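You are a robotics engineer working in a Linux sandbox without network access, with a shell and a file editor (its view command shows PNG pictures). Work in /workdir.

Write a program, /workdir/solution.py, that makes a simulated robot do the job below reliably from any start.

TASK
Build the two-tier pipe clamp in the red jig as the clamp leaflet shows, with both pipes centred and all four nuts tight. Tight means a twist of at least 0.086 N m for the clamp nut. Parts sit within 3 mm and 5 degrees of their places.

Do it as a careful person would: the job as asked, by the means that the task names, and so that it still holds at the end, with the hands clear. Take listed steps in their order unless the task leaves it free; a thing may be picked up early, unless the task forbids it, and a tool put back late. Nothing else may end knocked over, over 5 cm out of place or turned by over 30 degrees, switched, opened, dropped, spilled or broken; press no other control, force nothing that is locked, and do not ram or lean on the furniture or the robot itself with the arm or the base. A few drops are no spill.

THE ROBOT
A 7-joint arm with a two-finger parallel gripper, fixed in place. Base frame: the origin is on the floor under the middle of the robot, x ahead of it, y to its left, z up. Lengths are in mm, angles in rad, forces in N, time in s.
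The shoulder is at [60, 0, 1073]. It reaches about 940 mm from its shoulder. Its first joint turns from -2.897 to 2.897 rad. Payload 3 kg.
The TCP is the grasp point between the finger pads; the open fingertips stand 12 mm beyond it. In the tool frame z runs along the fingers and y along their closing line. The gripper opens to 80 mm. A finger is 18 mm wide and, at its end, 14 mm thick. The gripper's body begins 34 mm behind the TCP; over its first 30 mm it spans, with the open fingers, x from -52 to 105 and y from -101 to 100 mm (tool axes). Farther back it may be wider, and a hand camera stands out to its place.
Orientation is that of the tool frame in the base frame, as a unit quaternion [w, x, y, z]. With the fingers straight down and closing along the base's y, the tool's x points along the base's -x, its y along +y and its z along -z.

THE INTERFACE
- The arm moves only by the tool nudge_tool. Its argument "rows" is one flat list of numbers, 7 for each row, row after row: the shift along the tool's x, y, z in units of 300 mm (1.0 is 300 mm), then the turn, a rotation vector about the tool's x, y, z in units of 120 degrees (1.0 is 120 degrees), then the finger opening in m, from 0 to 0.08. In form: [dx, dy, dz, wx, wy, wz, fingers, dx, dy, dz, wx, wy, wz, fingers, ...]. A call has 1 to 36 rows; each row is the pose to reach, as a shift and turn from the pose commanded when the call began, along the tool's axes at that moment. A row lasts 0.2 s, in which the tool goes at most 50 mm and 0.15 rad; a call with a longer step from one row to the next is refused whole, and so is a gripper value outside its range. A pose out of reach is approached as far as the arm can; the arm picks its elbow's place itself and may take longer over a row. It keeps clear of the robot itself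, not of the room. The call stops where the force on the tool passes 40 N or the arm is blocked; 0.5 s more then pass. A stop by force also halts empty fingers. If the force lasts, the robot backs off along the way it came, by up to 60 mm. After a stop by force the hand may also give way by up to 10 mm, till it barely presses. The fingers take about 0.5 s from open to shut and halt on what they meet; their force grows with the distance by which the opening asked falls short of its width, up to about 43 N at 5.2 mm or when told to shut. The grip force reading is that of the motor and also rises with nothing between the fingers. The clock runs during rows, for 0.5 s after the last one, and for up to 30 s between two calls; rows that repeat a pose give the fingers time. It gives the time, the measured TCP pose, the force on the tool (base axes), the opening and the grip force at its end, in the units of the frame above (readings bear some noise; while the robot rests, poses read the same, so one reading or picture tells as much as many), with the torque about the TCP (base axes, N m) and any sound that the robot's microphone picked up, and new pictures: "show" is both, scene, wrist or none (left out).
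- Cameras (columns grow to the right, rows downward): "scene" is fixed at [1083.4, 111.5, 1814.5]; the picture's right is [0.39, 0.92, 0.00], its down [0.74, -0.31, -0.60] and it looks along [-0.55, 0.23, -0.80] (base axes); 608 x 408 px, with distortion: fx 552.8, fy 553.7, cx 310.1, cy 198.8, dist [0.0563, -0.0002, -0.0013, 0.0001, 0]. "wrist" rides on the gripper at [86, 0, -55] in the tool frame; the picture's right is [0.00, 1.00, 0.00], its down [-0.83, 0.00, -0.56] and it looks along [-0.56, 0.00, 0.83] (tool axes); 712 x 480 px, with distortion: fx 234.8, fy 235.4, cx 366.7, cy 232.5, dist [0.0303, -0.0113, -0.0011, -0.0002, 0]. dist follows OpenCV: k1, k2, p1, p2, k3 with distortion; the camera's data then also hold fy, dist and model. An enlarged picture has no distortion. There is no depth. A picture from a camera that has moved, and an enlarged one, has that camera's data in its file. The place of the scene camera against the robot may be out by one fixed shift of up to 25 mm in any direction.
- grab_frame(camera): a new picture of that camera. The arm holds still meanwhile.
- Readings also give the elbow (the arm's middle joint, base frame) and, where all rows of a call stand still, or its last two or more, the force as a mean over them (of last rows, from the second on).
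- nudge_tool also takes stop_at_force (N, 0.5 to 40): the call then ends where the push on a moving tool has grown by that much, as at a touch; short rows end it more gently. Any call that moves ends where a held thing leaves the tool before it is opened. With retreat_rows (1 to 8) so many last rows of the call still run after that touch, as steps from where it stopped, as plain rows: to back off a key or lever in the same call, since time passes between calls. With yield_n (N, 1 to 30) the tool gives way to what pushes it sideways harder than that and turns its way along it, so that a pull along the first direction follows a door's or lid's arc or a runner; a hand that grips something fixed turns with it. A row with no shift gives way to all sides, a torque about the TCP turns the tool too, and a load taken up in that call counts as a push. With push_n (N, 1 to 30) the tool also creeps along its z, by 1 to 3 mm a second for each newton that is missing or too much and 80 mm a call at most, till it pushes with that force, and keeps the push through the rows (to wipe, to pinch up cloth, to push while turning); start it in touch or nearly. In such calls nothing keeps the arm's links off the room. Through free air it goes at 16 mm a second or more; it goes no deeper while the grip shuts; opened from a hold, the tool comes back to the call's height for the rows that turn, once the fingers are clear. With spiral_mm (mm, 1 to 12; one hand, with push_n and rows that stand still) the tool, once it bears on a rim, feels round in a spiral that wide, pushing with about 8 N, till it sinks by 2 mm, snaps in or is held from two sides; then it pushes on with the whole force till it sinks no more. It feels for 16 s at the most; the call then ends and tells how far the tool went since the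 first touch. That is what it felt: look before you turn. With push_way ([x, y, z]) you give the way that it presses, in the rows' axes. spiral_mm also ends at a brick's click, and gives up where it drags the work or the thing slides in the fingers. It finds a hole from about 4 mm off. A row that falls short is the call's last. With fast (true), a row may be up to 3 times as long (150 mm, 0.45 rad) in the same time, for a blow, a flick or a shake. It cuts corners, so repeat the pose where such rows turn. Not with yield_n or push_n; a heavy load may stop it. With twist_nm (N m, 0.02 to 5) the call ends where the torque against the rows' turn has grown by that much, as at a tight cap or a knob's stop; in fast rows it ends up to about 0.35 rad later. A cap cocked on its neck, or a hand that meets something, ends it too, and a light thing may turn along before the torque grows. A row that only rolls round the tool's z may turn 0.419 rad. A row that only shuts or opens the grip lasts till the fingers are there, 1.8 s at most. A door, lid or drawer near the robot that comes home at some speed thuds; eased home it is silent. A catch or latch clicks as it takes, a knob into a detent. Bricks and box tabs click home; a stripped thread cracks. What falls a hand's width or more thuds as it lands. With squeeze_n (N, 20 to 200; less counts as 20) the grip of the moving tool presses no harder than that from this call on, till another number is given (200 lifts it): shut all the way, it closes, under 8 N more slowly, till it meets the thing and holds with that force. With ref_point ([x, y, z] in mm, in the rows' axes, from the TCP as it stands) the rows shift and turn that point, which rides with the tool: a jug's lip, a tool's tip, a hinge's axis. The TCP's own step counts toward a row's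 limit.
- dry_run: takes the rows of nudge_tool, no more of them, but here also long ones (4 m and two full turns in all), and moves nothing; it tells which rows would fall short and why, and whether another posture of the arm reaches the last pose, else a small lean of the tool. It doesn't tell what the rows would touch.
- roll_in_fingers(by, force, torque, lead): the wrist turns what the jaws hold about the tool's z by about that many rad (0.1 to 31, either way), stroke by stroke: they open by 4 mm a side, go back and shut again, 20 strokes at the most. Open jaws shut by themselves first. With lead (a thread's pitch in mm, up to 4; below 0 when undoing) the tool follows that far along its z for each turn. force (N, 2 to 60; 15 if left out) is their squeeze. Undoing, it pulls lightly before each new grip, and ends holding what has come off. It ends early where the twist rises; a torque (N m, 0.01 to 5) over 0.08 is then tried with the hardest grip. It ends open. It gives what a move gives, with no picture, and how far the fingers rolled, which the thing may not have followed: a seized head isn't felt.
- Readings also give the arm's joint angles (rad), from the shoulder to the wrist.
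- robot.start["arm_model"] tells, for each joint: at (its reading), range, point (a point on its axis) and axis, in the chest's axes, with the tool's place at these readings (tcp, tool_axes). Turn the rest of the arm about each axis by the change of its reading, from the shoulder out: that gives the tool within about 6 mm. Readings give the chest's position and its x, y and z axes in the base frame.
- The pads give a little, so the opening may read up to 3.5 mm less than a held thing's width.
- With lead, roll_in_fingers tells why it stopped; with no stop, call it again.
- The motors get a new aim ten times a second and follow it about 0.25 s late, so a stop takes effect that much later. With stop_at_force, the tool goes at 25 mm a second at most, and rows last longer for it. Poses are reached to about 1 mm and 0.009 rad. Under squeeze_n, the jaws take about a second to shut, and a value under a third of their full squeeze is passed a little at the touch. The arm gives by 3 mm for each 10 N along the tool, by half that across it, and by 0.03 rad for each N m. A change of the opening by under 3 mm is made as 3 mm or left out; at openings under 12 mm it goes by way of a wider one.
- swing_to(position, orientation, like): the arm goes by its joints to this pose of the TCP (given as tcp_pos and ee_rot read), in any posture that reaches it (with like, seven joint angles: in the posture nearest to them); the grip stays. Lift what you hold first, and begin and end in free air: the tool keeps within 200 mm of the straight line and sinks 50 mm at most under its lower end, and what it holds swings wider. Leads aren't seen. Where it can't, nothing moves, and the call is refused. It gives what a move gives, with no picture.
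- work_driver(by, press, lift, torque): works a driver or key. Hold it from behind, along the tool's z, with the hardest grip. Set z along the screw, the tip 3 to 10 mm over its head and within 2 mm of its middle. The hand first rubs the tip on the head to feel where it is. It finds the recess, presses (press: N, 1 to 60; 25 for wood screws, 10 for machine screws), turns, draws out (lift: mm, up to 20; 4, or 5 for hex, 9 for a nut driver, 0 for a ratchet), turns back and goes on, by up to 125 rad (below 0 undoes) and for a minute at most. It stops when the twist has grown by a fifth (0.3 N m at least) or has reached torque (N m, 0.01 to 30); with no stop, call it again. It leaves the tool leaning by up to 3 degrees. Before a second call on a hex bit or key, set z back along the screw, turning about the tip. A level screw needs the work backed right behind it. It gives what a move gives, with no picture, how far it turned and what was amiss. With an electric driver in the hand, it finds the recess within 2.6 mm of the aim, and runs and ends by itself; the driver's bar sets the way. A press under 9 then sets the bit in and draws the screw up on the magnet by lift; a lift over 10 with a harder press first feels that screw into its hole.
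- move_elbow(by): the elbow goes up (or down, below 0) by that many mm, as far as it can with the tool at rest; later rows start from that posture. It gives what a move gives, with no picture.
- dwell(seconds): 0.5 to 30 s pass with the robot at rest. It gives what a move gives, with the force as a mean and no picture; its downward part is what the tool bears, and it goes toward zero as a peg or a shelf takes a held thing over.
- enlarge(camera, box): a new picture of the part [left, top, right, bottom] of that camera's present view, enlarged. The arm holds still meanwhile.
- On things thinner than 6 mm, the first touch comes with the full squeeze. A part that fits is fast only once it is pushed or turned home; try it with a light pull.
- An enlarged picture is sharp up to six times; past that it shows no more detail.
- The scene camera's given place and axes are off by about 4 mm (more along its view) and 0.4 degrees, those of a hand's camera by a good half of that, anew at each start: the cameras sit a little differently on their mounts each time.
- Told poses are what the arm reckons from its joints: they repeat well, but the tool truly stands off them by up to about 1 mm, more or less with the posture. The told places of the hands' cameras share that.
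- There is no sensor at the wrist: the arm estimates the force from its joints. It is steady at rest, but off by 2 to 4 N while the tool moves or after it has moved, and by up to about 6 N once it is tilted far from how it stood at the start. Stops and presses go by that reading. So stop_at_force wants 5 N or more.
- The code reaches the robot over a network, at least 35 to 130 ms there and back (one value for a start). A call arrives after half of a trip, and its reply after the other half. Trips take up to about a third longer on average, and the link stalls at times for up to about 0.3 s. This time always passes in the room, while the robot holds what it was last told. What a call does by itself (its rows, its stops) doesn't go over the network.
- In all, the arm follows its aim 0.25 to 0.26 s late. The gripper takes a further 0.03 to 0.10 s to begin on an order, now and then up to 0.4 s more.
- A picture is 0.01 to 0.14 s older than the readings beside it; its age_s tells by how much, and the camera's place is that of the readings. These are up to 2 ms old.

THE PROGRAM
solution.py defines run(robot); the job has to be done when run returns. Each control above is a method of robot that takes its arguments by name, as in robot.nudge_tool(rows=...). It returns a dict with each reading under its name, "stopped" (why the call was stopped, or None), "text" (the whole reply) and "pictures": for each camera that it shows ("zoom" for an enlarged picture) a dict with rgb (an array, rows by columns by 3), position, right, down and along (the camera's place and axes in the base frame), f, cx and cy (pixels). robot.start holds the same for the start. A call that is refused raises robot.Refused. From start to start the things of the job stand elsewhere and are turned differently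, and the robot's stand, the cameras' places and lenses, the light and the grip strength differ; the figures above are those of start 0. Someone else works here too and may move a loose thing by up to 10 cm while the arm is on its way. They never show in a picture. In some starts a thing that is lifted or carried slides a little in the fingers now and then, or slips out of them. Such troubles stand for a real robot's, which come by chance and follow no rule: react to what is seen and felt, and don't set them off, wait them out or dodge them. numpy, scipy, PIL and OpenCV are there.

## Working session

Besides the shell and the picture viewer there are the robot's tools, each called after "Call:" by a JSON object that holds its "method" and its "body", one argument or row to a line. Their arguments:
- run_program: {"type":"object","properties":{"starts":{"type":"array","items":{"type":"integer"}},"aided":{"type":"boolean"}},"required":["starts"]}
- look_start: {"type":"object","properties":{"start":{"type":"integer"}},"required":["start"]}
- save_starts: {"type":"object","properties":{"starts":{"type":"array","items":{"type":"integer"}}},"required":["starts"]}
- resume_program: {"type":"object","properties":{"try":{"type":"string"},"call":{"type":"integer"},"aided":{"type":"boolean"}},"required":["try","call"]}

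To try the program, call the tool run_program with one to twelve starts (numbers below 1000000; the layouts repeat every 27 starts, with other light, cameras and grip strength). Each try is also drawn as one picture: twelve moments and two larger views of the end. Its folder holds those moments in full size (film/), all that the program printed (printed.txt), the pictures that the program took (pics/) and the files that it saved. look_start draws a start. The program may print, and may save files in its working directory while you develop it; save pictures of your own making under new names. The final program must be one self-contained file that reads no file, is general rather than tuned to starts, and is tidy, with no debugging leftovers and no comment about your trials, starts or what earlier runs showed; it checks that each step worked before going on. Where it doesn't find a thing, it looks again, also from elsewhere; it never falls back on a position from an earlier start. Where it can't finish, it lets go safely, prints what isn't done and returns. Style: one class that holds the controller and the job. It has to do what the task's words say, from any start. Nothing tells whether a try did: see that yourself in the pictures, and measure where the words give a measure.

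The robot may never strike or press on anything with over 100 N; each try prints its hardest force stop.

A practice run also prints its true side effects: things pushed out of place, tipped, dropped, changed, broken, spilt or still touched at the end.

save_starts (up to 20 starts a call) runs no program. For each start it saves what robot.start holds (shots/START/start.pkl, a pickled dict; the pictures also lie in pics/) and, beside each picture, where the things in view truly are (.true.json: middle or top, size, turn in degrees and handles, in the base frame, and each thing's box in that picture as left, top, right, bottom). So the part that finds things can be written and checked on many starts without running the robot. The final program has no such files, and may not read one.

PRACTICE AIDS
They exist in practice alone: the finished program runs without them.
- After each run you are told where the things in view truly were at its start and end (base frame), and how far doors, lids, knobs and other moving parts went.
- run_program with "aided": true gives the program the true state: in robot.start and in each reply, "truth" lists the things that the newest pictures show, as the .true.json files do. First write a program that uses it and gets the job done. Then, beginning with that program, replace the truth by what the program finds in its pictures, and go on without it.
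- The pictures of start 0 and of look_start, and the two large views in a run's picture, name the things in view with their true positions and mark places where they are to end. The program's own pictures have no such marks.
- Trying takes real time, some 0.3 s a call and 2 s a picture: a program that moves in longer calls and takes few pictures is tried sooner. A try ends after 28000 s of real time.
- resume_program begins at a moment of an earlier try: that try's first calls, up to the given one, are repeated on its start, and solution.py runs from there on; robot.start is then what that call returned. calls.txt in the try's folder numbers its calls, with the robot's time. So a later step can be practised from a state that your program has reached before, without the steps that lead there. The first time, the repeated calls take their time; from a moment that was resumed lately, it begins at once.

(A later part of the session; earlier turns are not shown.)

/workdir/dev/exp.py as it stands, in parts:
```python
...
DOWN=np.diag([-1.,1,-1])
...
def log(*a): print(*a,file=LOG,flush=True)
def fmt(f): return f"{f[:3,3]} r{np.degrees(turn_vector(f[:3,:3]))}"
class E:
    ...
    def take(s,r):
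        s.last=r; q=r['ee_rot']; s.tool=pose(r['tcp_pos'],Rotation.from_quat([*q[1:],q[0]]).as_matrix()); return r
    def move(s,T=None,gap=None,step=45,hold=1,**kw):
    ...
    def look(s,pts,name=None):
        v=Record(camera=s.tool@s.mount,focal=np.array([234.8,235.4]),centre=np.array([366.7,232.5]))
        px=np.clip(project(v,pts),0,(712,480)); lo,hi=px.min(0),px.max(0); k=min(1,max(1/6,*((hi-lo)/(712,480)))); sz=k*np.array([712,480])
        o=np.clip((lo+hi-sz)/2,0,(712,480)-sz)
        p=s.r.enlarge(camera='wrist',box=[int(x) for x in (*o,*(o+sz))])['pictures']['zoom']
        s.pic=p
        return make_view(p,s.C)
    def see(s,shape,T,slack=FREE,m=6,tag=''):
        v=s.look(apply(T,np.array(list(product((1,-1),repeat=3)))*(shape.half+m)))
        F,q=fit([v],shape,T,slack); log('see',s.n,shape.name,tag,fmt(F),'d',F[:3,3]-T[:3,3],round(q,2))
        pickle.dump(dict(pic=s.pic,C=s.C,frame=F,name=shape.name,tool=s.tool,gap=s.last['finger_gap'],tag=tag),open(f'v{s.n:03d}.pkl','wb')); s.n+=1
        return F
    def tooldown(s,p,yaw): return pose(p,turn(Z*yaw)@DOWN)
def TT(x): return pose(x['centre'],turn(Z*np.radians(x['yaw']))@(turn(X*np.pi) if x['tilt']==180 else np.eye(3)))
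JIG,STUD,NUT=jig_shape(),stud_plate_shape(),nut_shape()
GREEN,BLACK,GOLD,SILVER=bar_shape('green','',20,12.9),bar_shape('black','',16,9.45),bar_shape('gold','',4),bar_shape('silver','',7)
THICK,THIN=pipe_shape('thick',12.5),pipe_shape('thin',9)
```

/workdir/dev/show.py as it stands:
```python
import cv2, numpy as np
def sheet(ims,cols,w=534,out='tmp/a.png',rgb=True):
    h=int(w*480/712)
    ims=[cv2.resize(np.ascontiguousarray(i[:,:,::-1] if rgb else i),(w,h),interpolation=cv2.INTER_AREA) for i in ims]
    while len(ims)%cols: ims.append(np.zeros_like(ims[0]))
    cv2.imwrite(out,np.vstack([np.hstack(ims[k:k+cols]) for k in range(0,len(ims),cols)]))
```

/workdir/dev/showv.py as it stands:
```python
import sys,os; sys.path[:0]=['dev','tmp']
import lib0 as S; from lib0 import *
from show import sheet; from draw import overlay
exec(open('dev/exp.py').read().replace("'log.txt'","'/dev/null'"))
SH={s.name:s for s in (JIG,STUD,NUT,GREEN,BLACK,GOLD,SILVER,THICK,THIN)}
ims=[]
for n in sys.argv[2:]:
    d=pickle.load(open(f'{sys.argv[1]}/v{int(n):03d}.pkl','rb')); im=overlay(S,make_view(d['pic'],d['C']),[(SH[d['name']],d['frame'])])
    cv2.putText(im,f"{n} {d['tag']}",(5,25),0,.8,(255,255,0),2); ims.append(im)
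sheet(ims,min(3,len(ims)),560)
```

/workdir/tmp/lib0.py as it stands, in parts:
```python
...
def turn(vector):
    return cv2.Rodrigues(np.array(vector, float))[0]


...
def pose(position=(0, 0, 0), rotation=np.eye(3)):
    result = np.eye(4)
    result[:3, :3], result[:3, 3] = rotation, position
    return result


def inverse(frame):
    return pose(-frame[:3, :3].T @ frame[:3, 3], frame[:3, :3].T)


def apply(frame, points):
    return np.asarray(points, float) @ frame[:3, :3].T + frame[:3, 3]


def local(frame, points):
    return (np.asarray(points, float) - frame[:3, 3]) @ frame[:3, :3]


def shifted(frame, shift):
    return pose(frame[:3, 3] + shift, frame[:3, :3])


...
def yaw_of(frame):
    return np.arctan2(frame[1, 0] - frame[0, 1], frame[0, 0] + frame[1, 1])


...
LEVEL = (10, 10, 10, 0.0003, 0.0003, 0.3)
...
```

View /workdir/tmp/a.png

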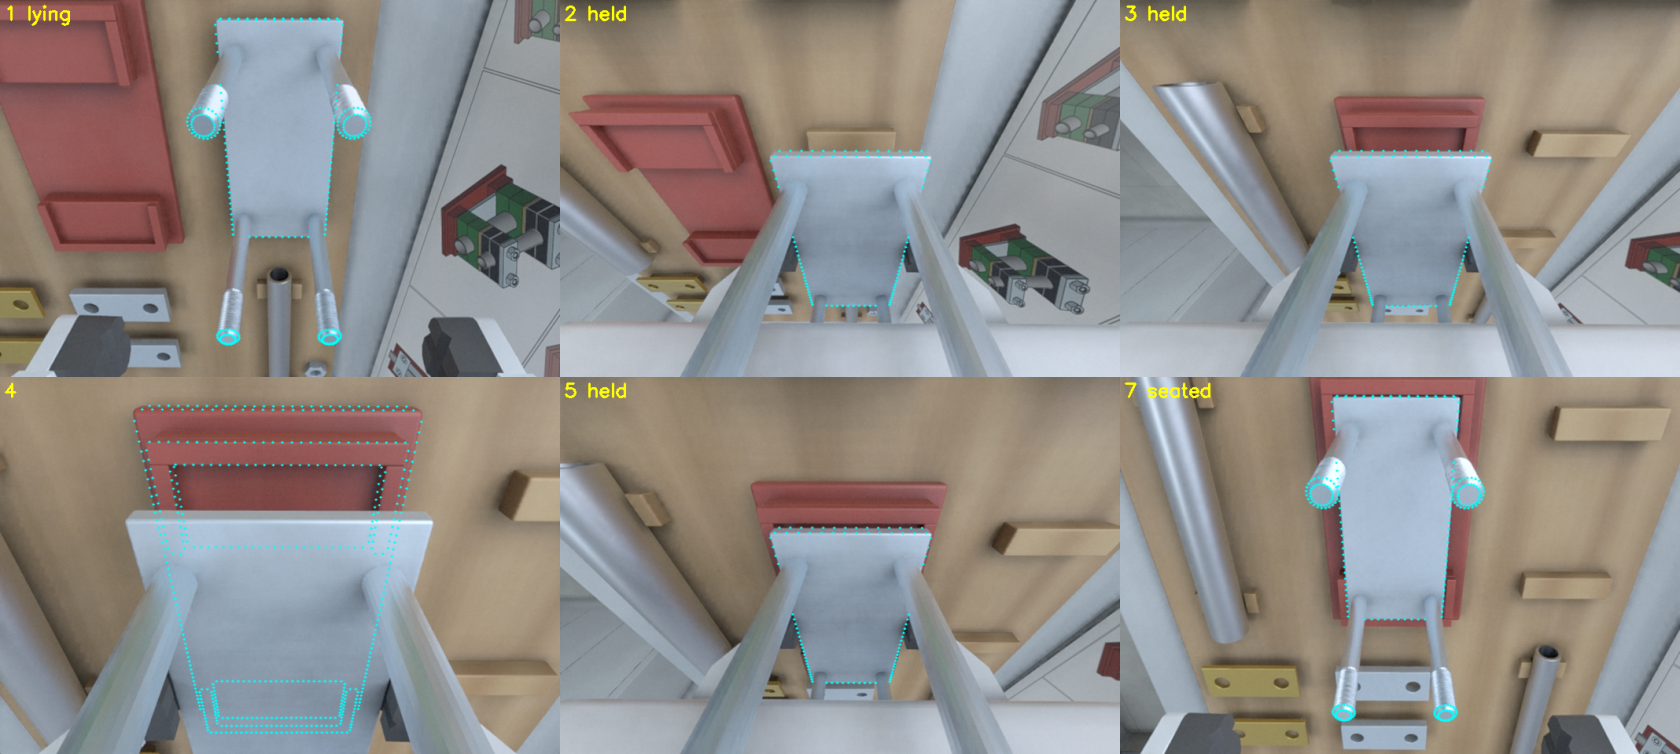

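```bash
cd /workdir; tail -n +43 runs/008_start2/log.txt | sed 's/ee_rot.*wrist_force/F/; s/| ft_torque.*//' | cut -c1-150 | head -62
```

```text
  mv [239.83 379.07 905.  ] err [ 0.57 -0.37 -0.1 ] [-0.02 -2.   -1.85] [-0.1, -0.3, -0.9] 69.5 27.8 
see 9 green held [240.58 378.29 894.7 ] r[ 0.02  0.57 -1.12] d [ 0.65 -0.65 -0.07] 0.77
held [-0.28 -0.4   0.2 ] r[-0.01  0.68 -0.03]
  mv [327.14 487.38 906.79] err [ 0.36 -0.18 -0.09] [4.02 1.89 4.65] [0.6, -1.4, 0.2] 69.5 27.7 
  mv [327.14 487.38 896.79] err [ 0.26 -0.28  0.21] [2.02 1.9  4.64] [0.7, -1.2, 0.1] 69.5 28.2 
see 10 green held [327.83 486.64 886.89] r[ 0.15  0.18 -0.69] d [ 0.17 -0.08  0.09] 0.76
see 11 stud plate hover [377.38 485.88 814.65] r[ 0.02  0.01 -1.04] d [-0.03 -0.27  0.06] 0.46
  mv [327.14 487.38 832.59] err [ 0.26 -0.28 -0.29] [4.02 1.89 4.65] [1.5, -0.9, 1.5] 69.5 27.9 
release [ 0.25 -0.24 40.5 ]
  mv [327.14 487.38 832.59] err [ 0.26 -0.28 -0.19] [4.02 1.89 4.65] [1.5, -0.9, 1.9] 79.9 0.0 
  mv [327.14 487.38 915.  ] err [-0.04 -0.08 -0.2 ] [2.02 1.9  4.64] [-0.1, -1.3, 0.1] 79.9 0.1 
see 12 green seated [327.24 487.2  781.52] r[-0.05 -0.67 -0.72] d [-0.18  0.23 -0.07] 0.72
  mv [180. 380. 910.] err [0.4 0.1 0. ] [ 1.96 -4.02  3.45] [1.0, -1.0, -0.9] 79.9 0.1 
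see 13 green lying [179.92 380.62 758.37] r[ 0.   -0.   -1.05] d [-0.08  0.62 -0.63] 0.9
  mv [179.92 380.62 783.37] err [ 0.18 -0.12 -0.77] [-2.02 -1.97 -1.73] [0.4, -0.3, 1.3] 79.9 0.0 
  mv [179.92 380.62 768.37] err [-0.02  0.08  0.03] [-2.02 -1.97 -1.73] [0.5, -1.4, 1.9] 79.9 0.1 
  mv [179.92 380.62 768.37] err [-0.02  0.18  0.03] [-2.02 -1.97 -1.73] [0.6, -1.3, 1.9] 69.5 28.2 
  mv [179.92 380.62 905.  ] err [ 0.28 -0.12 -0.3 ] [ 1.96 -4.01  0.27] [-0.1, -0.6, -1.3] 69.5 28.2 
see 14 green held [180.74 379.99 894.49] r[ 0.53  0.58 -1.09] d [ 0.5  -0.37 -0.18] 0.74
held [-0.65 -0.59  0.21] r[-0.41  0.82  0.06]
  mv [426.75 485.96 906.79] err [-0.25  0.44 -0.09] [ 3.04  0.14 -0.87] [0.4, -2.0, 0.3] 69.5 27.7 
  mv [426.75 485.96 896.79] err [ 0.45 -0.06  0.31] [ 3.05  2.14 -0.88] [0.2, -1.5, 1.6] 69.5 27.6 
  mv [426.75 485.96 832.59] err [0.45 0.04 0.31] [ 3.04  0.14 -0.87] [1.2, -0.3, 1.1] 69.5 28.4 
release [ 0.44  0.07 41.11]
  mv [426.75 485.96 832.59] err [0.45 0.04 0.31] [ 3.04  0.14 -0.87] [1.2, -0.2, 1.5] 79.9 0.1 
  mv [426.75 485.96 915.  ] err [ 0.45 -0.06 -0.3 ] [ 3.04  0.14 -0.87] [0.6, -0.4, 0.5] 79.9 0.1 
see 15 green seated [427.6  485.85 781.54] r[-0.1  -0.33 -0.95] d [ 0.2   0.5  -0.05] 0.74
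  mv [367.   372.14 910.  ] err [ 0.6  -0.54 -0.1 ] [-0.05 -6.    1.45] [0.5, -0.3, 0.3] 79.9 0.1 
see 16 thick lying [374.92 372.06 760.1 ] r[ 0.    0.   -0.95] d [-0.08  0.06 -0.9 ] 0.75
  mv [366.93 372.19 779.1 ] err [ 0.77  0.11 -0.3 ] [6.02 1.91 0.5 ] [0.1, -0.4, 1.1] 45.0 0.2 
  mv [366.93 372.19 764.1 ] err [ 0.07 -0.09 -0.3 ] [6.02 1.91 0.5 ] [0.4, -1.3, 1.8] 45.0 0.0 
  mv [366.93 372.19 764.1 ] err [ 0.07 -0.19 -0.3 ] [6.02 1.91 0.5 ] [0.5, -1.1, 1.6] 24.5 27.9 
  mv [366.93 372.19 905.  ] err [ 0.77 -0.19 -0.3 ] [6.03 3.91 0.5 ] [1.0, -0.7, -1.3] 24.5 27.7 
see 17 thick held [375.7  371.43 901.34] r[-0.   -0.04 -0.93] d [ 0.09 -0.63  0.36] 0.76
held [-0.01 -0.44 -0.64] r[ 0.34 -0.28  0.02]
  mv [369.39 486.75 902.42] err [ 0.41 -0.35 -0.42] [ 1.76 -0.04  0.18] [0.2, -2.9, -1.7] 24.5 27.4 
  mv [369.39 486.75 892.42] err [ 0.51 -0.35  0.28] [ 1.76 -0.04 -1.81] [0.4, -2.2, 0.8] 24.5 28.4 
see 18 thick held [378.03 485.9  889.64] r[ 0.11 -0.33 -0.94] d [0.12 0.1  0.26] 0.73
see 19 stud plate hover [377.3  485.93 814.57] r[ 0.01  0.   -1.01] d [-0.11 -0.23 -0.02] 0.33
  mv [369.39 486.75 793.42] err [0.41 0.25 0.68] [3.77 1.94 0.19] [0.4, -1.3, 2.4] 24.5 28.0 
release [ 0.4   0.26 -0.33]
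  mv [369.39 486.75 793.42] err [ 0.51  0.05 -0.32] [3.77 1.94 0.19] [0.3, -1.0, 2.0] 45.4 0.0 
  mv [369.39 486.75 915.  ] err [ 0.71 -0.45  0.4 ] [1.77 1.96 0.19] [0.2, -0.4, -0.5] 45.4 0.0 
see 20 thick seated [377.76 486.66 790.52] r[ 0.02  0.18 -0.97] d [ 0.36  0.49 -0.57] 0.82
  mv [120. 381. 910.] err [ 0.6  0.  -0.1] [ 4.02  1.96 -0.55] [0.7, -1.6, 0.6] 79.9 0.0 
see 21 green lying [120.03 381.08 758.31] r[-179.99    1.65   -0.  ] d [ 0.03  0.08 -0.69] 0.9
  mv [120.03 381.08 783.31] err [ 0.37 -0.38 -0.31] [4.02 2.01 0.35] [-0.8, -0.9, 1.5] 79.9 0.2 
  mv [120.03 381.08 768.31] err [ 0.77 -0.18  0.09] [4.04 4.01 0.35] [-0.5, -0.6, 2.7] 79.9 0.1 
  mv [120.03 381.08 768.31] err [ 0.77 -0.28  0.09] [2.04 4.02 0.35] [-0.5, -0.5, 2.6] 69.5 28.1 
  mv [120.03 381.08 905.  ] err [ 0.47 -0.58 -0.3 ] [ 3.96 -3.99  2.35] [1.1, -0.8, -0.5] 69.5 28.2 
see 22 green held [120.02 380.01 894.49] r[-179.7     1.3     0.47] d [ 0.21 -0.8  -0.11] 0.8
held [ 0.42 -0.55  0.2 ] r[-0.06  0.53 -0.08]
  mv [327.84 487.51 906.8 ] err [ 0.76 -0.71 -0.2 ] [-1.14  1.22 -0.36] [0.8, 0.0, -0.6] 69.5 27.4 
  mv [327.84 487.51 896.8 ] err [ 0.66 -0.81  0.1 ] [-1.14  1.22 -0.36] [1.4, -1.3, 2.2] 69.5 28.5 
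see 23 green held [327.94 486.44 886.6 ] r[179.87  -1.81   0.03] d [-0.12  0.29 -0.1 ] 0.8
see 24 stud plate hover [377.64 486.03 814.17] r[ 0.02 -0.   -0.94] d [ 0.23 -0.12 -0.43] 0.42
  mv [327.84 487.51 832.59] err [ 0.46  0.09 -0.59] [-1.15  1.22  1.64] [0.4, -1.3, 1.9] 69.5 28.4 
release [ 0.45  0.08 20.2 ]
  mv [327.84 487.51 832.59] err [ 0.46  0.09 -0.09] [-1.15  1.22  1.64] [0.6, -1.6, 1.2] 79.9 0.0 
  mv [327.84 487.51 915.  ] err [ 0.26 -1.01 -0.1 ] [-1.14  1.22 -0.36] [0.4, -0.1, -0.2] 79.9 0.2 
see 25 green seated [327.7  487.23 801.4 ] r[-179.71    0.8    -0.84] d [ 0.28  0.26 -0.19] 0.73
  mv [241. 484. 910.] err [ 0.3 -0.3  0.1] [ 1.98 -2.02 -0.55] [1.8, -0.9, 0.5] 79.9 0.0 
```

```bash
cd /workdir; tail -n +105 runs/008_start2/log.txt | grep -E "seated|release|STOP|^held|hover" | sed 's/ee_rot.*wrist_force/F/; s/| ft_torque.*//' | cut -c1-130 | head -32; grep -n -B4 -A3 "thin lying" runs/008_start2/log.txt | cut -c1-130
```

```text
held [ 0.4  -0.13  0.29] r[-0.02  0.7   0.26]
release [ 0.38 -0.04 20.51]
see 28 green seated [427.82 485.4  801.26] r[-179.79    1.47   -1.07] d [ 0.41  0.05 -0.34] 0.71
held [-0.09 -0.38 -0.05] r[0.15 0.43 0.13]
see 32 stud plate hover [377.48 485.58 814.71] r[ 0.02  0.   -1.  ] d [ 0.07 -0.57  0.11] 0.48
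release [ 0.47  0.09 12.55]
see 33 gold seated [328.04 486.78 812.11] r[-0.08 -0.79  0.38] d [ 0.62 -0.18 -1.49] 0.78
held [ 0.6  -0.37 -0.37] r[-0.35 -0.47 -0.36]
release [ 0.67 -0.48 13.39]
see 36 gold seated [427.32 484.84 813.26] r[ 0.48 -0.19 -1.07] d [-0.08 -0.51 -0.33] 0.81
held [-0.43 -0.81 -0.08] r[-0.24  0.5  -0.35]
see 40 stud plate hover [377.49 485.96 814.44] r[ 0.02  0.   -0.99] d [ 0.08 -0.19 -0.15] 0.42
release [ 0.39 -0.43  0.99]
see 41 black seated [328.22 487.04 823.14] r[-0.12 -0.48 -1.36] d [ 0.81  0.08 -0.45] 0.7
held [ 1.46  1.14 -0.31] r[0.61 3.54 0.35]
  STOP clock: 206.3 | tcp_pos: [428.8, 485.4, 851.6] | F: [-1.0, 1.5, 3.9] 
release [-0.07  1.17 20.23]
see 44 black seated [428.46 485.78 823.06] r[ 5.48 -6.04  1.68] d [ 1.06  0.44 -0.53] 0.11
  STOP clock: 217.8 | tcp_pos: [563.2, 594.6, 858.3] | F: [-1.5, -2.9, 2.4] 
  STOP clock: 218.9 | tcp_pos: [563.2, 595.3, 858.4] | F: [-0.2, -1.4, 2.2] 
held [ 5.68 -1.27 97.85] r[ 0.8  -0.97 -1.43]
see 48 stud plate hover [375.87 485.63 815.23] r[ 0.01  0.   -1.86] d [-1.54 -0.52  0.64] 0.26
release [ 0.16 -1.81 -1.8 ]
see 49 thin seated [379.79 486.1  826.52] r[ 0.02  1.27 -1.05] d [ 2.38 -0.06 -4.57] 0.2
  STOP clock: 233.8 | tcp_pos: [243.0, 588.2, 785.9] | F: [0.8, -0.6, 3.0] 
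  STOP clock: 234.9 | tcp_pos: [242.9, 588.2, 786.1] | F: [0.9, -1.2, 2.7] 
held [-1.44  0.34 24.72] r[ 0.07 -9.83 -2.14]
see 53 stud plate hover [376.94 487.31 814.5 ] r[ 0.02  0.   -1.04] d [-0.46  1.15 -0.1 ] 0.21
release [-0.25 -0.28 -2.2 ]
see 54 black seated [328.67 487.77 839.17] r[176.41  -3.17  11.77] d [ 1.26  0.82 -0.42] 0.16
held [ 0.09 -0.65  0.14] r[-0.   -0.57 -0.16]
release [-0.09 -0.79 -1.83]
181-  mv [428.8 485.4 851.6] err [0.  0.  0.3] [12.07 -0.09 -1.63] [0.1, 2.5, 4.1] 0.0 0.1 
182-  mv [428.8 485.4 915. ] err [ 1.1 -1.7 -3.8] [  8.1  -10.07  -3.79] [1.0, -1.7, -8.6] 15.8 0.1 
183-see 44 black seated [428.46 485.78 823.06] r[ 5.48 -6.04  1.68] d [ 1.06  0.44 -0.53] 0.11
184-  mv [560.   595.14 910.  ] err [ 0.6  -1.94 -2.1 ] [ 5.93 -8.05 -0.55] [0.2, -1.1, -7.8] 16.2 0.1 
185:see 45 thin lying [566.95 593.8  759.34] r[-0.   -0.   -0.62] d [-1.05 -1.2   1.34] 0.09
186-  STOP clock: 217.8 | tcp_pos: [563.2, 594.6, 858.3] | ee_rot: [-0.002, 0.01, 1.0, 0.007] | wrist_force: [-1.5, -2.9, 2.4] | f
187-  mv [558.95 593.89 778.34] err [ 4.25  0.71 79.96] [14.02  3.93 -9.18] [-1.5, -2.9, 2.4] 8.3 0.1 
188-  STOP clock: 218.9 | tcp_pos: [563.2, 595.3, 858.4] | ee_rot: [-0.001, 0.01, 1.0, 0.007] | wrist_force: [-0.2, -1.4, 2.2] | f
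```

```bash
cd /workdir; sed -n 169,182p runs/008_start2/log.txt | cut -c1-330; ls runs/008_start2/film; python3 dev/showv.py runs/008_start2 39 40 41 42 43 44
```

```text
see 42 black lying [123.75 546.2  756.36] r[-0.    0.   24.84] d [ 0.75  0.2  -0.64] 0.88
  mv [123.75 546.2  779.36] err [ 0.25 -0.4   0.04] [ 0.87 -3.93  2.02] [-0.5, -0.9, 1.4] 79.9 0.0 
  mv [123.75 546.2  764.36] err [ 0.55 -0.7   0.44] [ 0.87 -3.93  2.02] [-0.7, 0.3, 2.4] 79.9 0.1 
  mv [123.75 546.2  764.36] err [ 0.65 -0.7   0.54] [ 0.87 -3.93  2.02] [-0.7, 0.2, 2.4] 0.0 20.7 
  mv [123.75 546.2  905.  ] err [-0.35 -0.7  -0.3 ] [-1.08 -4.36  2.02] [0.4, -2.3, 0.1] 0.0 20.0 
see 43 black held [121.22 545.63 897.01] r[-1.49  3.11 24.59] d [-1.54 -0.55  0.85] 0.2
held [ 1.46  1.14 -0.31] r[0.61 3.54 0.35]
  mv [428.87 484.19 902.37] err [ 0.73 -0.19 -0.07] [-2.54 -0.21  1.95] [-0.1, -1.4, -0.3] 0.0 19.9 
  mv [428.87 484.19 892.37] err [ 0.63 -0.29  0.03] [-2.54 -0.21  1.95] [-0.6, -0.1, 1.8] 0.0 20.7 
  STOP clock: 206.3 | tcp_pos: [428.8, 485.4, 851.6] | ee_rot: [0.031, 0.003, 1.0, 0.003] | wrist_force: [-1.0, 1.5, 3.9] | ft_torque: [-0.04, -0.05, 0.08] | finger_gap: 0.0 | grip_force: 19.8 | joint angles: [0.375, 0.567, 0.564, 2.002, -0.55, 0.675, 1.306] | elbow: [256.0, 125.0, 1302.1] | joints allow a turn about the tool's 
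  mv [428.87 484.19 832.59] err [-0.07  1.21 19.01] [-4.6  -0.21  3.88] [-1.0, 1.5, 3.9] 0.0 19.8 
release [-0.07  1.17 20.23]
  mv [428.8 485.4 851.6] err [0.  0.  0.3] [12.07 -0.09 -1.63] [0.1, 2.5, 4.1] 0.0 0.1 
  mv [428.8 485.4 915. ] err [ 1.1 -1.7 -3.8] [  8.1  -10.07  -3.79] [1.0, -1.7, -8.6] 15.8 0.1 
00_0s.png
01_21s.png
02_40s.png
03_68s.png
04_86s.png
05_104s.png
06_125s.png
07_147s.png
08_173s.png
09_218s.png
10_257s.png
11_296s.png
```

View /workdir/tmp/a.png

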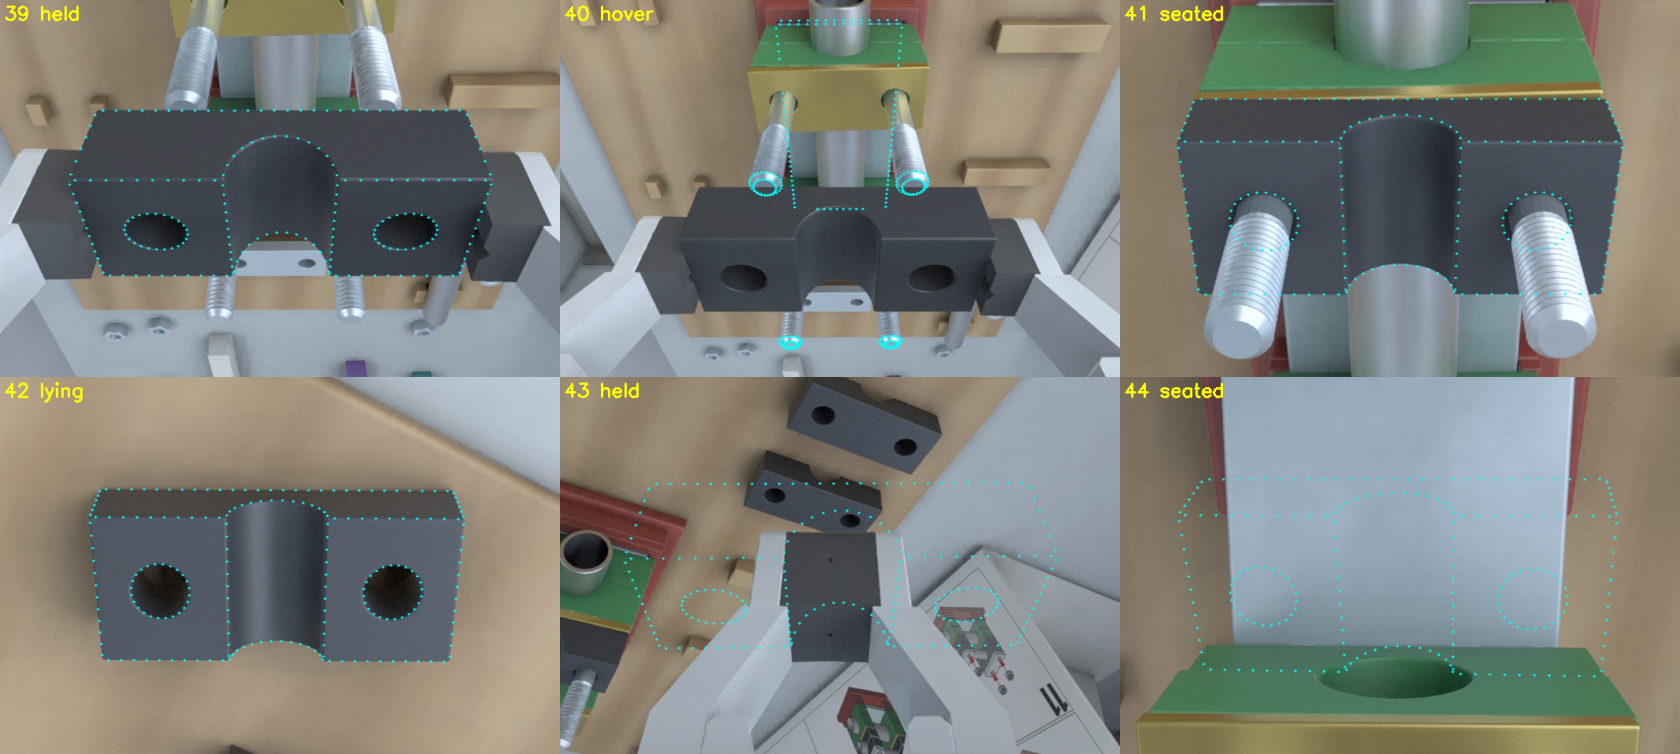

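```bash
cd /workdir
grep -n "^C \|^S " runs/008_start2/log.txt | cut -c1-60; awk '$2>192 && $2<207' runs/008_start2/calls.txt
python3 - <<'E'
L=open('/workdir/runs/008_start2/log.txt').read().split('\n')
C=[l for l in L if l.startswith('C ')][0][2:]; S=[l for l in L if l.startswith('S ')][0][2:]
open('/workdir/dev/exp2h.py','w').write(f'C0=np.array({C})\nS0=np.array({S})\n'+'''
def pick(e,shape,T,G,opening,lift):
    e.move(pose((*(T@G)[:2,3],905),(T@G)[:3,:3]),gap=opening)
    e.move(shifted(T@G,30*Z),gap=opening,hold=2);  T=e.see(shape,T,LEVEL,tag='lying')
    e.move(T@G,step=5,stop_at_force=8); e.move(gap=0,hold=2); assert e.last['finger_gap']>5
    g=e.tool; e.move(pose((*e.aim[:2,3],lift),e.aim[:3,:3]),hold=2)
    H=inverse(e.tool)@e.see(shape,e.tool@inverse(g)@T,tag='held'); log('held',fmt(H@G)); return H
''')
E
cat > dev/exp2.py <<'E'
def run(robot):
    e=E(robot); e.C=C0; S=S0; yaw=yaw_of(S)
    e.move(e.tooldown((220,370,850),yaw),gap=80)
    F=[]
    for g in (80,36,0):
        e.move(gap=g,hold=4)
        for sg in ((1,-1) if g>50 else (0,)):
            e.look(apply(e.tool,np.array(list(product((1,-1),repeat=3)))*(14,16 if sg else g/2+22,16)+(0,sg*48,0))); F.append(dict(pic=e.pic,tool=e.tool,gap=e.last['finger_gap']))
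    pickle.dump(F,open('fingers.pkl','wb'))
    e.move(shifted(e.aim,55*Z),gap=80)
    top=-43+44
    P=lambda x,y,z,yw,tl=0: dict(centre=(x,y,z),yaw=yw,tilt=tl)
    for shape,ids,flip in ((BLACK,(P(176,471,757,27),),0),(THIN,(P(568,595,758,-1),),0),(BLACK,(P(243,589,757,-1,180),P(183,590,757,-1,180)),1),(SILVER,(P(511,475,760,-1),P(571,475,760,-1)),0)):
        h=shape.half[2]
        for i,sx in zip(ids,(50,-50)):
            F=turn(X*np.pi*flip); T=TT(i)
            if shape.rods: G=pose((-8,0,5),DOWN); seat=S@pose((0,0,top-0.5)); op=2*h+20
            else: G=pose(rotation=F)@pose((0,0,max(h,8)),DOWN); seat=S@pose((sx,0,top+h),F); op=80
            H=pick(e,shape,T,G,op,905)
            if shape.rods: H=pose(H[:3,3],DOWN)
            hov=pose((*seat[:2,3],S[2,3]+48+h+14),seat[:3,:3])
            e.move(shifted(hov,10*Z)@inverse(H)); e.move(hov@inverse(H),hold=2)
            rel=seat@inverse(H); rel[2,3]=rel[2,3]-1
            e.move(rel,step=5,stop_at_force=12); log('release',(e.tool@H)[:3,3]-seat[:3,3])
            e.move(gap=op); e.move(pose((*e.aim[:2,3],915),e.aim[:3,:3]),gap=op,hold=2)
        if not shape.rods: top+=2*h
    for n,(sx,sy),off in ((P(703,376,744,20),(50,22.5),0),(P(711,338,744,-2),(50,-22.5),0)):
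        H=pick(e,NUT,TT(n),pose((0,0,10.5),DOWN),36,905)
        hov=S@pose((sx,sy,48+4+12))
        e.move(shifted(hov,15*Z)@inverse(H)); e.move(pose((hov@inverse(H))[:3,3],turn(Z*yaw)@DOWN),hold=2)
        N=e.see(NUT,e.tool@H,tag='held'); S1=e.see(STUD,S,LEVEL,tag='hover'); H=inverse(e.tool)@N
        d=apply(S1,(sx,sy,48+4+4))-N[:3,3]
        e.move(shifted(e.aim,d)); e.move(shifted(e.aim,-10*Z),step=1,stop_at_force=6); log('nut over tip',local(S1,(e.tool@H)[:3,3])-(sx,sy,52))
        e.see(NUT,e.tool@H,tag='on')
        for k in range(3):
            r=e.take(robot.roll_in_fingers(by=(6,31,31)[k],lead=1.5,torque=0.15)); e.aim=e.tool; e.gap=r['finger_gap']; log(r['text'].replace('\n',' | '),r['stopped'])
            e.see(NUT,pose((*apply(S1,(sx,sy,0))[:2],e.tool[2,3]-10.5)),tag='rolled')
        e.move(pose((*e.aim[:2,3],915),e.aim[:3,:3])); e.move(e.tooldown(e.aim[:3,3],1.5))
E
cat tmp/lib0.py dev/exp.py dev/exp2h.py dev/exp2.py > solution.py
```

```text
269:C [[0.9999976044029955, 0.0019975402699211196, 0.0008949
270:S [[0.9998690305144421, 0.016183976840491443, 2.66783827
150 193.8 s nudge_tool
151 193.8 s enlarge
152 195.2 s nudge_tool
153 196.8 s nudge_tool
154 198.3 s nudge_tool
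155 200.1 s nudge_tool
156 200.1 s enlarge
157 202.3 s nudge_tool
158 203.5 s nudge_tool
159 206.3 s nudge_tool
```

Call:
{"method": "resume_program", "body": {
  "try": "runs/008_start2",
  "call": 155
}}

```text
start 2: the program crashed; ended at 287 s after 62 calls; force stops 1, the hardest at 62 N; side effects: wp foot is still touched; picture: runs/009_start2/film.png
truly, at the start (base frame, mm): red clamp jig middle [376.0, 487.0, 760.0], turned -1.0 degrees; stud plate middle [378.0, 597.0, 807.0], turned -1.0 degrees; green half shell middle [240.0, 379.0, 759.0], turned -1.0 degrees; green half shell middle [180.0, 380.0, 759.0], turned -1.0 degrees; thick steel pipe middle [375.0, 372.0, 761.0], turned -91.0 degrees; green half shell middle [120.0, 381.0, 759.0], turned -1.0 degrees; green half shell middle [241.0, 484.0, 759.0], turned -1.0 degrees; gold spacer plate middle [510.0, 375.0, 759.0], turned -1.0 degrees; gold spacer plate middle [570.0, 375.0, 759.0], turned -1.0 degrees; black half shell middle [181.0, 485.0, 757.0], turned -1.0 degrees; black half shell middle [123.0, 546.0, 757.0], turned -155.0 degrees; thin steel pipe middle [568.0, 595.0, 758.0], turned 89.0 degrees; black half shell middle [243.0, 589.0, 757.0], turned -1.0 degrees; black half shell middle [183.0, 590.0, 757.0], turned -1.0 degrees; silver cover plate middle [511.0, 475.0, 760.0], turned -1.0 degrees; silver cover plate middle [571.0, 475.0, 760.0], turned -1.0 degrees
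truly, at the end (base frame, mm): red clamp jig middle [376.0, 487.0, 760.0], turned -1.0 degrees; stud plate middle [377.0, 486.0, 815.0], turned -1.0 degrees; black half shell middle [427.0, 486.0, 824.0], turned 179.0 degrees; thin steel pipe middle [377.0, 487.0, 831.0], turned -91.0 degrees; black half shell middle [427.0, 486.0, 840.0], turned -1.0 degrees; silver cover plate middle [511.0, 475.0, 760.0], turned -1.0 degrees; silver cover plate middle [571.0, 474.0, 760.0], turned -1.0 degrees; clamp nut middle [710.0, 595.0, 744.0], turned -100.0 degrees; clamp nut middle [703.0, 376.0, 744.0], turned -40.0 degrees; clamp nut middle [711.0, 338.0, 744.0], turned -2.0 degrees; clamp nut middle [607.0, 627.0, 753.0], turned 2.0 degrees; clamp parts board middle [376.0, 487.0, 749.0], turned -1.0 degrees; clamp leaflet middle [467.0, 790.0, 873.0], turned -4.0 degrees; white counting rod middle [813.0, 426.0, 749.0], turned 1.0 degrees; purple counting rod middle [842.0, 546.0, 749.0], turned 2.0 degrees; green counting rod middle [854.0, 365.0, 749.0], turned -4.0 degrees
Traceback (most recent call last):
  File "solution.py", line 413, in run
    H=pick(e,shape,T,G,op,905)
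  File "solution.py", line 392, in pick
    e.move(T@G,step=5,stop_at_force=8); e.move(gap=0,hold=2); assert e.last['finger_gap']>5
                                                                     ^^^^^^^^^^^^^^^^^^^^^^
AssertionError
```

```bash
cd /workdir; grep -E "release|^held" runs/009_start2/log.txt;  tail -n 7 runs/009_start2/log.txt | cut -c1-250; python3 -c "
import sys; sys.path.insert(0,'dev')
from show import *; import pickle,glob
d=pickle.load(open('runs/009_start2/fingers.pkl','rb'))
v=pickle.load(open(sorted(glob.glob('runs/009_start2/v*.pkl'))[-1],'rb'))
sheet([p['pic']['rgb'] for p in d+[v]]+[cv2.imread(sorted(glob.glob('runs/009_start2/film/*'))[-1])[:,:,::-1]],3,600)
"
```

```text
held [-0.35 -0.68  0.02] r[-0.04 -0.45 -0.37]
release [ 0.73  0.19 -0.21]
held [ 0.74 -0.7  -0.44] r[ 0.   -0.35  0.05]
release [ 0.85  0.01 -0.12]
held [-0.37 -0.51  0.17] r[-0.3   0.38 -0.48]
release [ 0.24  0.18 -0.16]
held [ 0.09 -0.56  0.01] r[-0.23 -0.65 -0.25]
release [ 0.99 -0.1  -0.5 ]
  mv [511. 475. 905.] err [ 0.4  0.  -0.3] [-1.98  2.02 -2.55] [-0.2, -1.5, 0.2] 79.9 0.0 
  STOP clock: 284.0 | tcp_pos: [510.2, 475.4, 807.1] | ee_rot: [-0.004, 0.011, 1.0, -0.002] | wrist_force: [1.1, -0.2, 0.8] | mean force: [-6.78, 0.57, 24.67] | ft_torque: [-0.02, -0.05, 0.19] | finger_gap: 79.9 | grip_force: 0.1 | joint angles: [0.3
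  mv [511. 475. 798.] err [-0.8  0.4  9.1] [-3.93  8.03 -4.55] [1.1, -0.2, 0.8] 79.9 0.1 
see 8 silver lying [512.38 475.71 758.22] r[-0.   -0.   -1.31] d [ 1.38  0.71 -1.78] 0.15
  STOP clock: 285.3 | tcp_pos: [509.5, 475.8, 805.4] | ee_rot: [-0.007, 0.013, 1.0, -0.003] | wrist_force: [-1.2, 0.6, 1.5] | ft_torque: [0.02, 0.01, -0.01] | finger_gap: 79.9 | grip_force: 0.1 | joint angles: [0.346, 0.784, 0.513, 1.751, -0.518, 0.7
  mv [512.38 475.71 766.22] err [-2.88  0.09 39.18] [-5.84 14.07 -3.09] [-1.2, 0.6, 1.5] 79.9 0.1 
  mv [509.5 475.8 805.4] err [ 0.7 -0.1  0.5] [ 1.92 -6.02  0.  ] [-2.1, 1.6, 2.4] 0.0 21.6 
```

View /workdir/tmp/a.png

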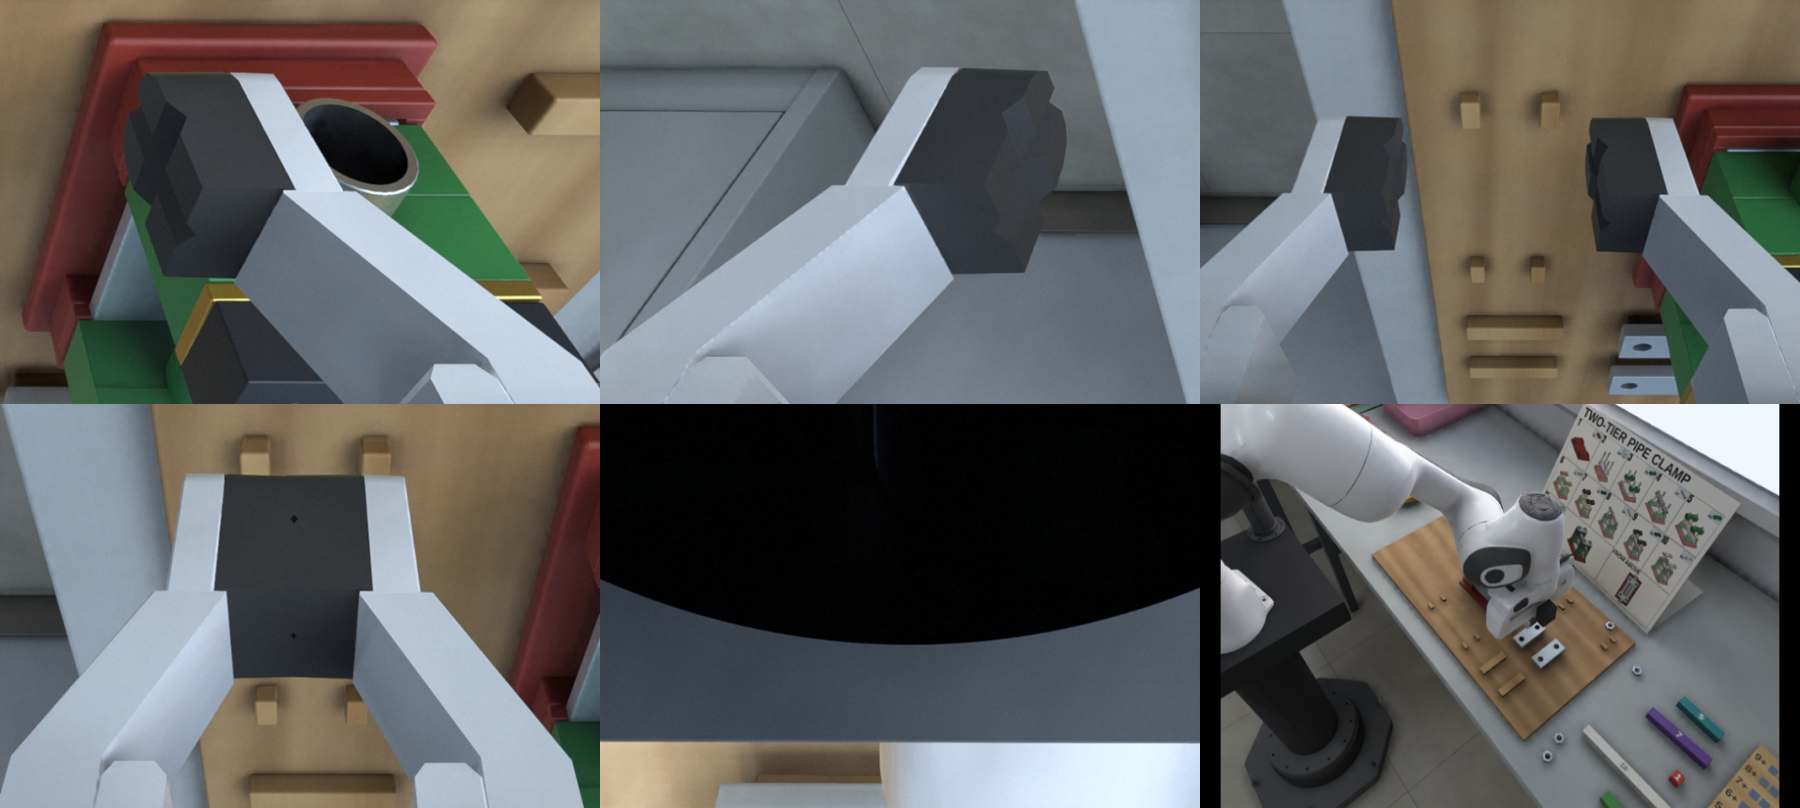

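```bash
cd /workdir; tail -n 7 runs/009_start2/calls.txt; python3 - <<'E'
s=open('/workdir/dev/exp2.py').read()
a=s.index("    e.move(e.tooldown((220"); b=s.index("    top=-43+44")
s=s[:a]+"    e.move(e.tooldown(e.aim[:3,3],1.5)); S=S@pose(rotation=turn(Z*np.pi)); yaw+=np.pi\n"+s[b:]
s=s.replace("top=-43+44","top=-43+76")
a=s.index("((BLACK,(P(176"); b=s.index(":\n        h=shape")
s=s[:a]+"((SILVER,(P(511,475,760,179),P(571,475,760,179)),0),)"+s[b:]
s=s.replace("P(703,376,744,20)","P(703,376,744,80)").replace("P(711,338,744,-2)","P(711,338,744,118)").replace("turn(Z*yaw)@DOWN","turn(Z*(yaw-1.5))@DOWN").replace("hov=S@pose((sx,sy,48+4+12))","hov=S@pose((sx,sy,48+4+12),turn(-1.5*Z))")
open('/workdir/dev/exp3.py','w').write(s)
E
cat tmp/lib0.py dev/exp.py dev/exp2h.py dev/exp3.py > solution.py
```

```text
211 279.4 s nudge_tool
212 280.7 s nudge_tool
213 282.6 s nudge_tool
214 284.0 s nudge_tool
215 284.1 s enlarge
216 285.3 s nudge_tool
217 286.9 s nudge_tool
```

Call:
{"method": "resume_program", "body": {
  "try": "runs/009_start2",
  "call": 213
}}

```text
start 2: the program crashed; ended at 293 s after 6 calls; force stops 0; side effects: wp pipe1 is still touched; picture: runs/010_start2/film.png
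truly, at the start (base frame, mm): red clamp jig middle [376.0, 487.0, 760.0], turned -1.0 degrees; stud plate middle [378.0, 597.0, 807.0], turned -1.0 degrees; green half shell middle [240.0, 379.0, 759.0], turned -1.0 degrees; green half shell middle [180.0, 380.0, 759.0], turned -1.0 degrees; thick steel pipe middle [375.0, 372.0, 761.0], turned -91.0 degrees; green half shell middle [120.0, 381.0, 759.0], turned -1.0 degrees; green half shell middle [241.0, 484.0, 759.0], turned -1.0 degrees; gold spacer plate middle [510.0, 375.0, 759.0], turned -1.0 degrees; gold spacer plate middle [570.0, 375.0, 759.0], turned -1.0 degrees; black half shell middle [181.0, 485.0, 757.0], turned -1.0 degrees; black half shell middle [123.0, 546.0, 757.0], turned -155.0 degrees; thin steel pipe middle [568.0, 595.0, 758.0], turned 89.0 degrees; black half shell middle [243.0, 589.0, 757.0], turned -1.0 degrees; black half shell middle [183.0, 590.0, 757.0], turned -1.0 degrees; silver cover plate middle [511.0, 475.0, 760.0], turned -1.0 degrees; silver cover plate middle [571.0, 475.0, 760.0], turned -1.0 degrees
truly, at the end (base frame, mm): red clamp jig middle [376.0, 487.0, 760.0], turned -1.0 degrees; green half shell middle [427.0, 486.0, 782.0], turned -1.0 degrees; thick steel pipe middle [377.0, 487.0, 792.0], turned -97.0 degrees; green half shell middle [427.0, 486.0, 802.0], turned -1.0 degrees; silver cover plate middle [511.0, 475.0, 760.0], turned -1.0 degrees; silver cover plate middle [571.0, 474.0, 760.0], turned -1.0 degrees; clamp nut middle [710.0, 595.0, 744.0], turned -100.0 degrees; clamp nut middle [703.0, 376.0, 744.0], turned -40.0 degrees; clamp nut middle [711.0, 338.0, 744.0], turned -2.0 degrees; clamp nut middle [607.0, 627.0, 753.0], turned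 2.0 degrees; clamp parts board middle [376.0, 487.0, 749.0], turned -1.0 degrees; clamp leaflet middle [467.0, 790.0, 873.0], turned -4.0 degrees; white counting rod middle [813.0, 426.0, 749.0], turned 1.0 degrees; purple counting rod middle [842.0, 546.0, 749.0], turned 2.0 degrees; green counting rod middle [854.0, 365.0, 749.0], turned -4.0 degrees; teal counting rod middle [849.0, 606.0, 749.0], turned -2.0 degrees
Traceback (most recent call last):
  File "solution.py", line 406, in run
    H=pick(e,shape,T,G,op,905)
  File "solution.py", line 392, in pick
    e.move(T@G,step=5,stop_at_force=8); e.move(gap=0,hold=2); assert e.last['finger_gap']>5
                                                                     ^^^^^^^^^^^^^^^^^^^^^^
AssertionError
```

```bash
cd /workdir; grep -A100 "nut lying" runs/010_start2/log.txt | sed 's/| chest position.*\]\]//; s/| elbow[^|]*//; s/| joint angles[^|]*//' | cut -c1-520
```

```text
(no output)
```

```bash
cd /workdir; grep STOP runs/010_start2/log.txt | cut -c1-80; sed -i 's/pose((0,0,max(h,8)),DOWN)/pose((-6,0,max(h,8)),DOWN)/' dev/exp3.py; cat tmp/lib0.py dev/exp.py dev/exp2h.py dev/exp3.py > solution.py
```

```text
  STOP clock: 291.6 | tcp_pos: [511.9, 475.8, 795.4] | ee_rot: [-0.002, 1.0, -0.
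```

Call:
{"method": "resume_program", "body": {
  "try": "runs/009_start2",
  "call": 213
}}

```text
start 2: the program ran to its end; ended at 611 s after 69 calls; force stops 0; side effects: none; picture: runs/011_start2/film.png
truly, at the start (base frame, mm): red clamp jig middle [376.0, 487.0, 760.0], turned -1.0 degrees; stud plate middle [378.0, 597.0, 807.0], turned -1.0 degrees; green half shell middle [240.0, 379.0, 759.0], turned -1.0 degrees; green half shell middle [180.0, 380.0, 759.0], turned -1.0 degrees; thick steel pipe middle [375.0, 372.0, 761.0], turned -91.0 degrees; green half shell middle [120.0, 381.0, 759.0], turned -1.0 degrees; green half shell middle [241.0, 484.0, 759.0], turned -1.0 degrees; gold spacer plate middle [510.0, 375.0, 759.0], turned -1.0 degrees; gold spacer plate middle [570.0, 375.0, 759.0], turned -1.0 degrees; black half shell middle [181.0, 485.0, 757.0], turned -1.0 degrees; black half shell middle [123.0, 546.0, 757.0], turned -155.0 degrees; thin steel pipe middle [568.0, 595.0, 758.0], turned 89.0 degrees; black half shell middle [243.0, 589.0, 757.0], turned -1.0 degrees; black half shell middle [183.0, 590.0, 757.0], turned -1.0 degrees; silver cover plate middle [511.0, 475.0, 760.0], turned -1.0 degrees; silver cover plate middle [571.0, 475.0, 760.0], turned -1.0 degrees
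truly, at the end (base frame, mm): red clamp jig middle [377.0, 487.0, 760.0], turned -1.0 degrees; stud plate middle [377.0, 487.0, 815.0], turned -1.0 degrees; green half shell middle [327.0, 488.0, 782.0], turned -1.0 degrees; green half shell middle [427.0, 487.0, 782.0], turned 0.0 degrees; thick steel pipe middle [377.0, 487.0, 792.0], turned -86.0 degrees; green half shell middle [327.0, 488.0, 802.0], turned -1.0 degrees; green half shell middle [427.0, 487.0, 802.0], turned -1.0 degrees; gold spacer plate middle [328.0, 487.0, 814.0], turned 0.0 degrees; gold spacer plate middle [427.0, 487.0, 814.0], turned 0.0 degrees; black half shell middle [327.0, 487.0, 824.0], turned 0.0 degrees; black half shell middle [427.0, 487.0, 824.0], turned -180.0 degrees; thin steel pipe middle [376.0, 487.0, 832.0], turned -89.0 degrees; black half shell middle [427.0, 487.0, 840.0], turned 0.0 degrees; black half shell middle [327.0, 487.0, 840.0], turned 0.0 degrees; silver cover plate middle [327.0, 488.0, 851.0], turned -1.0 degrees; silver cover plate middle [427.0, 486.0, 851.0], turned 0.0 degrees
```

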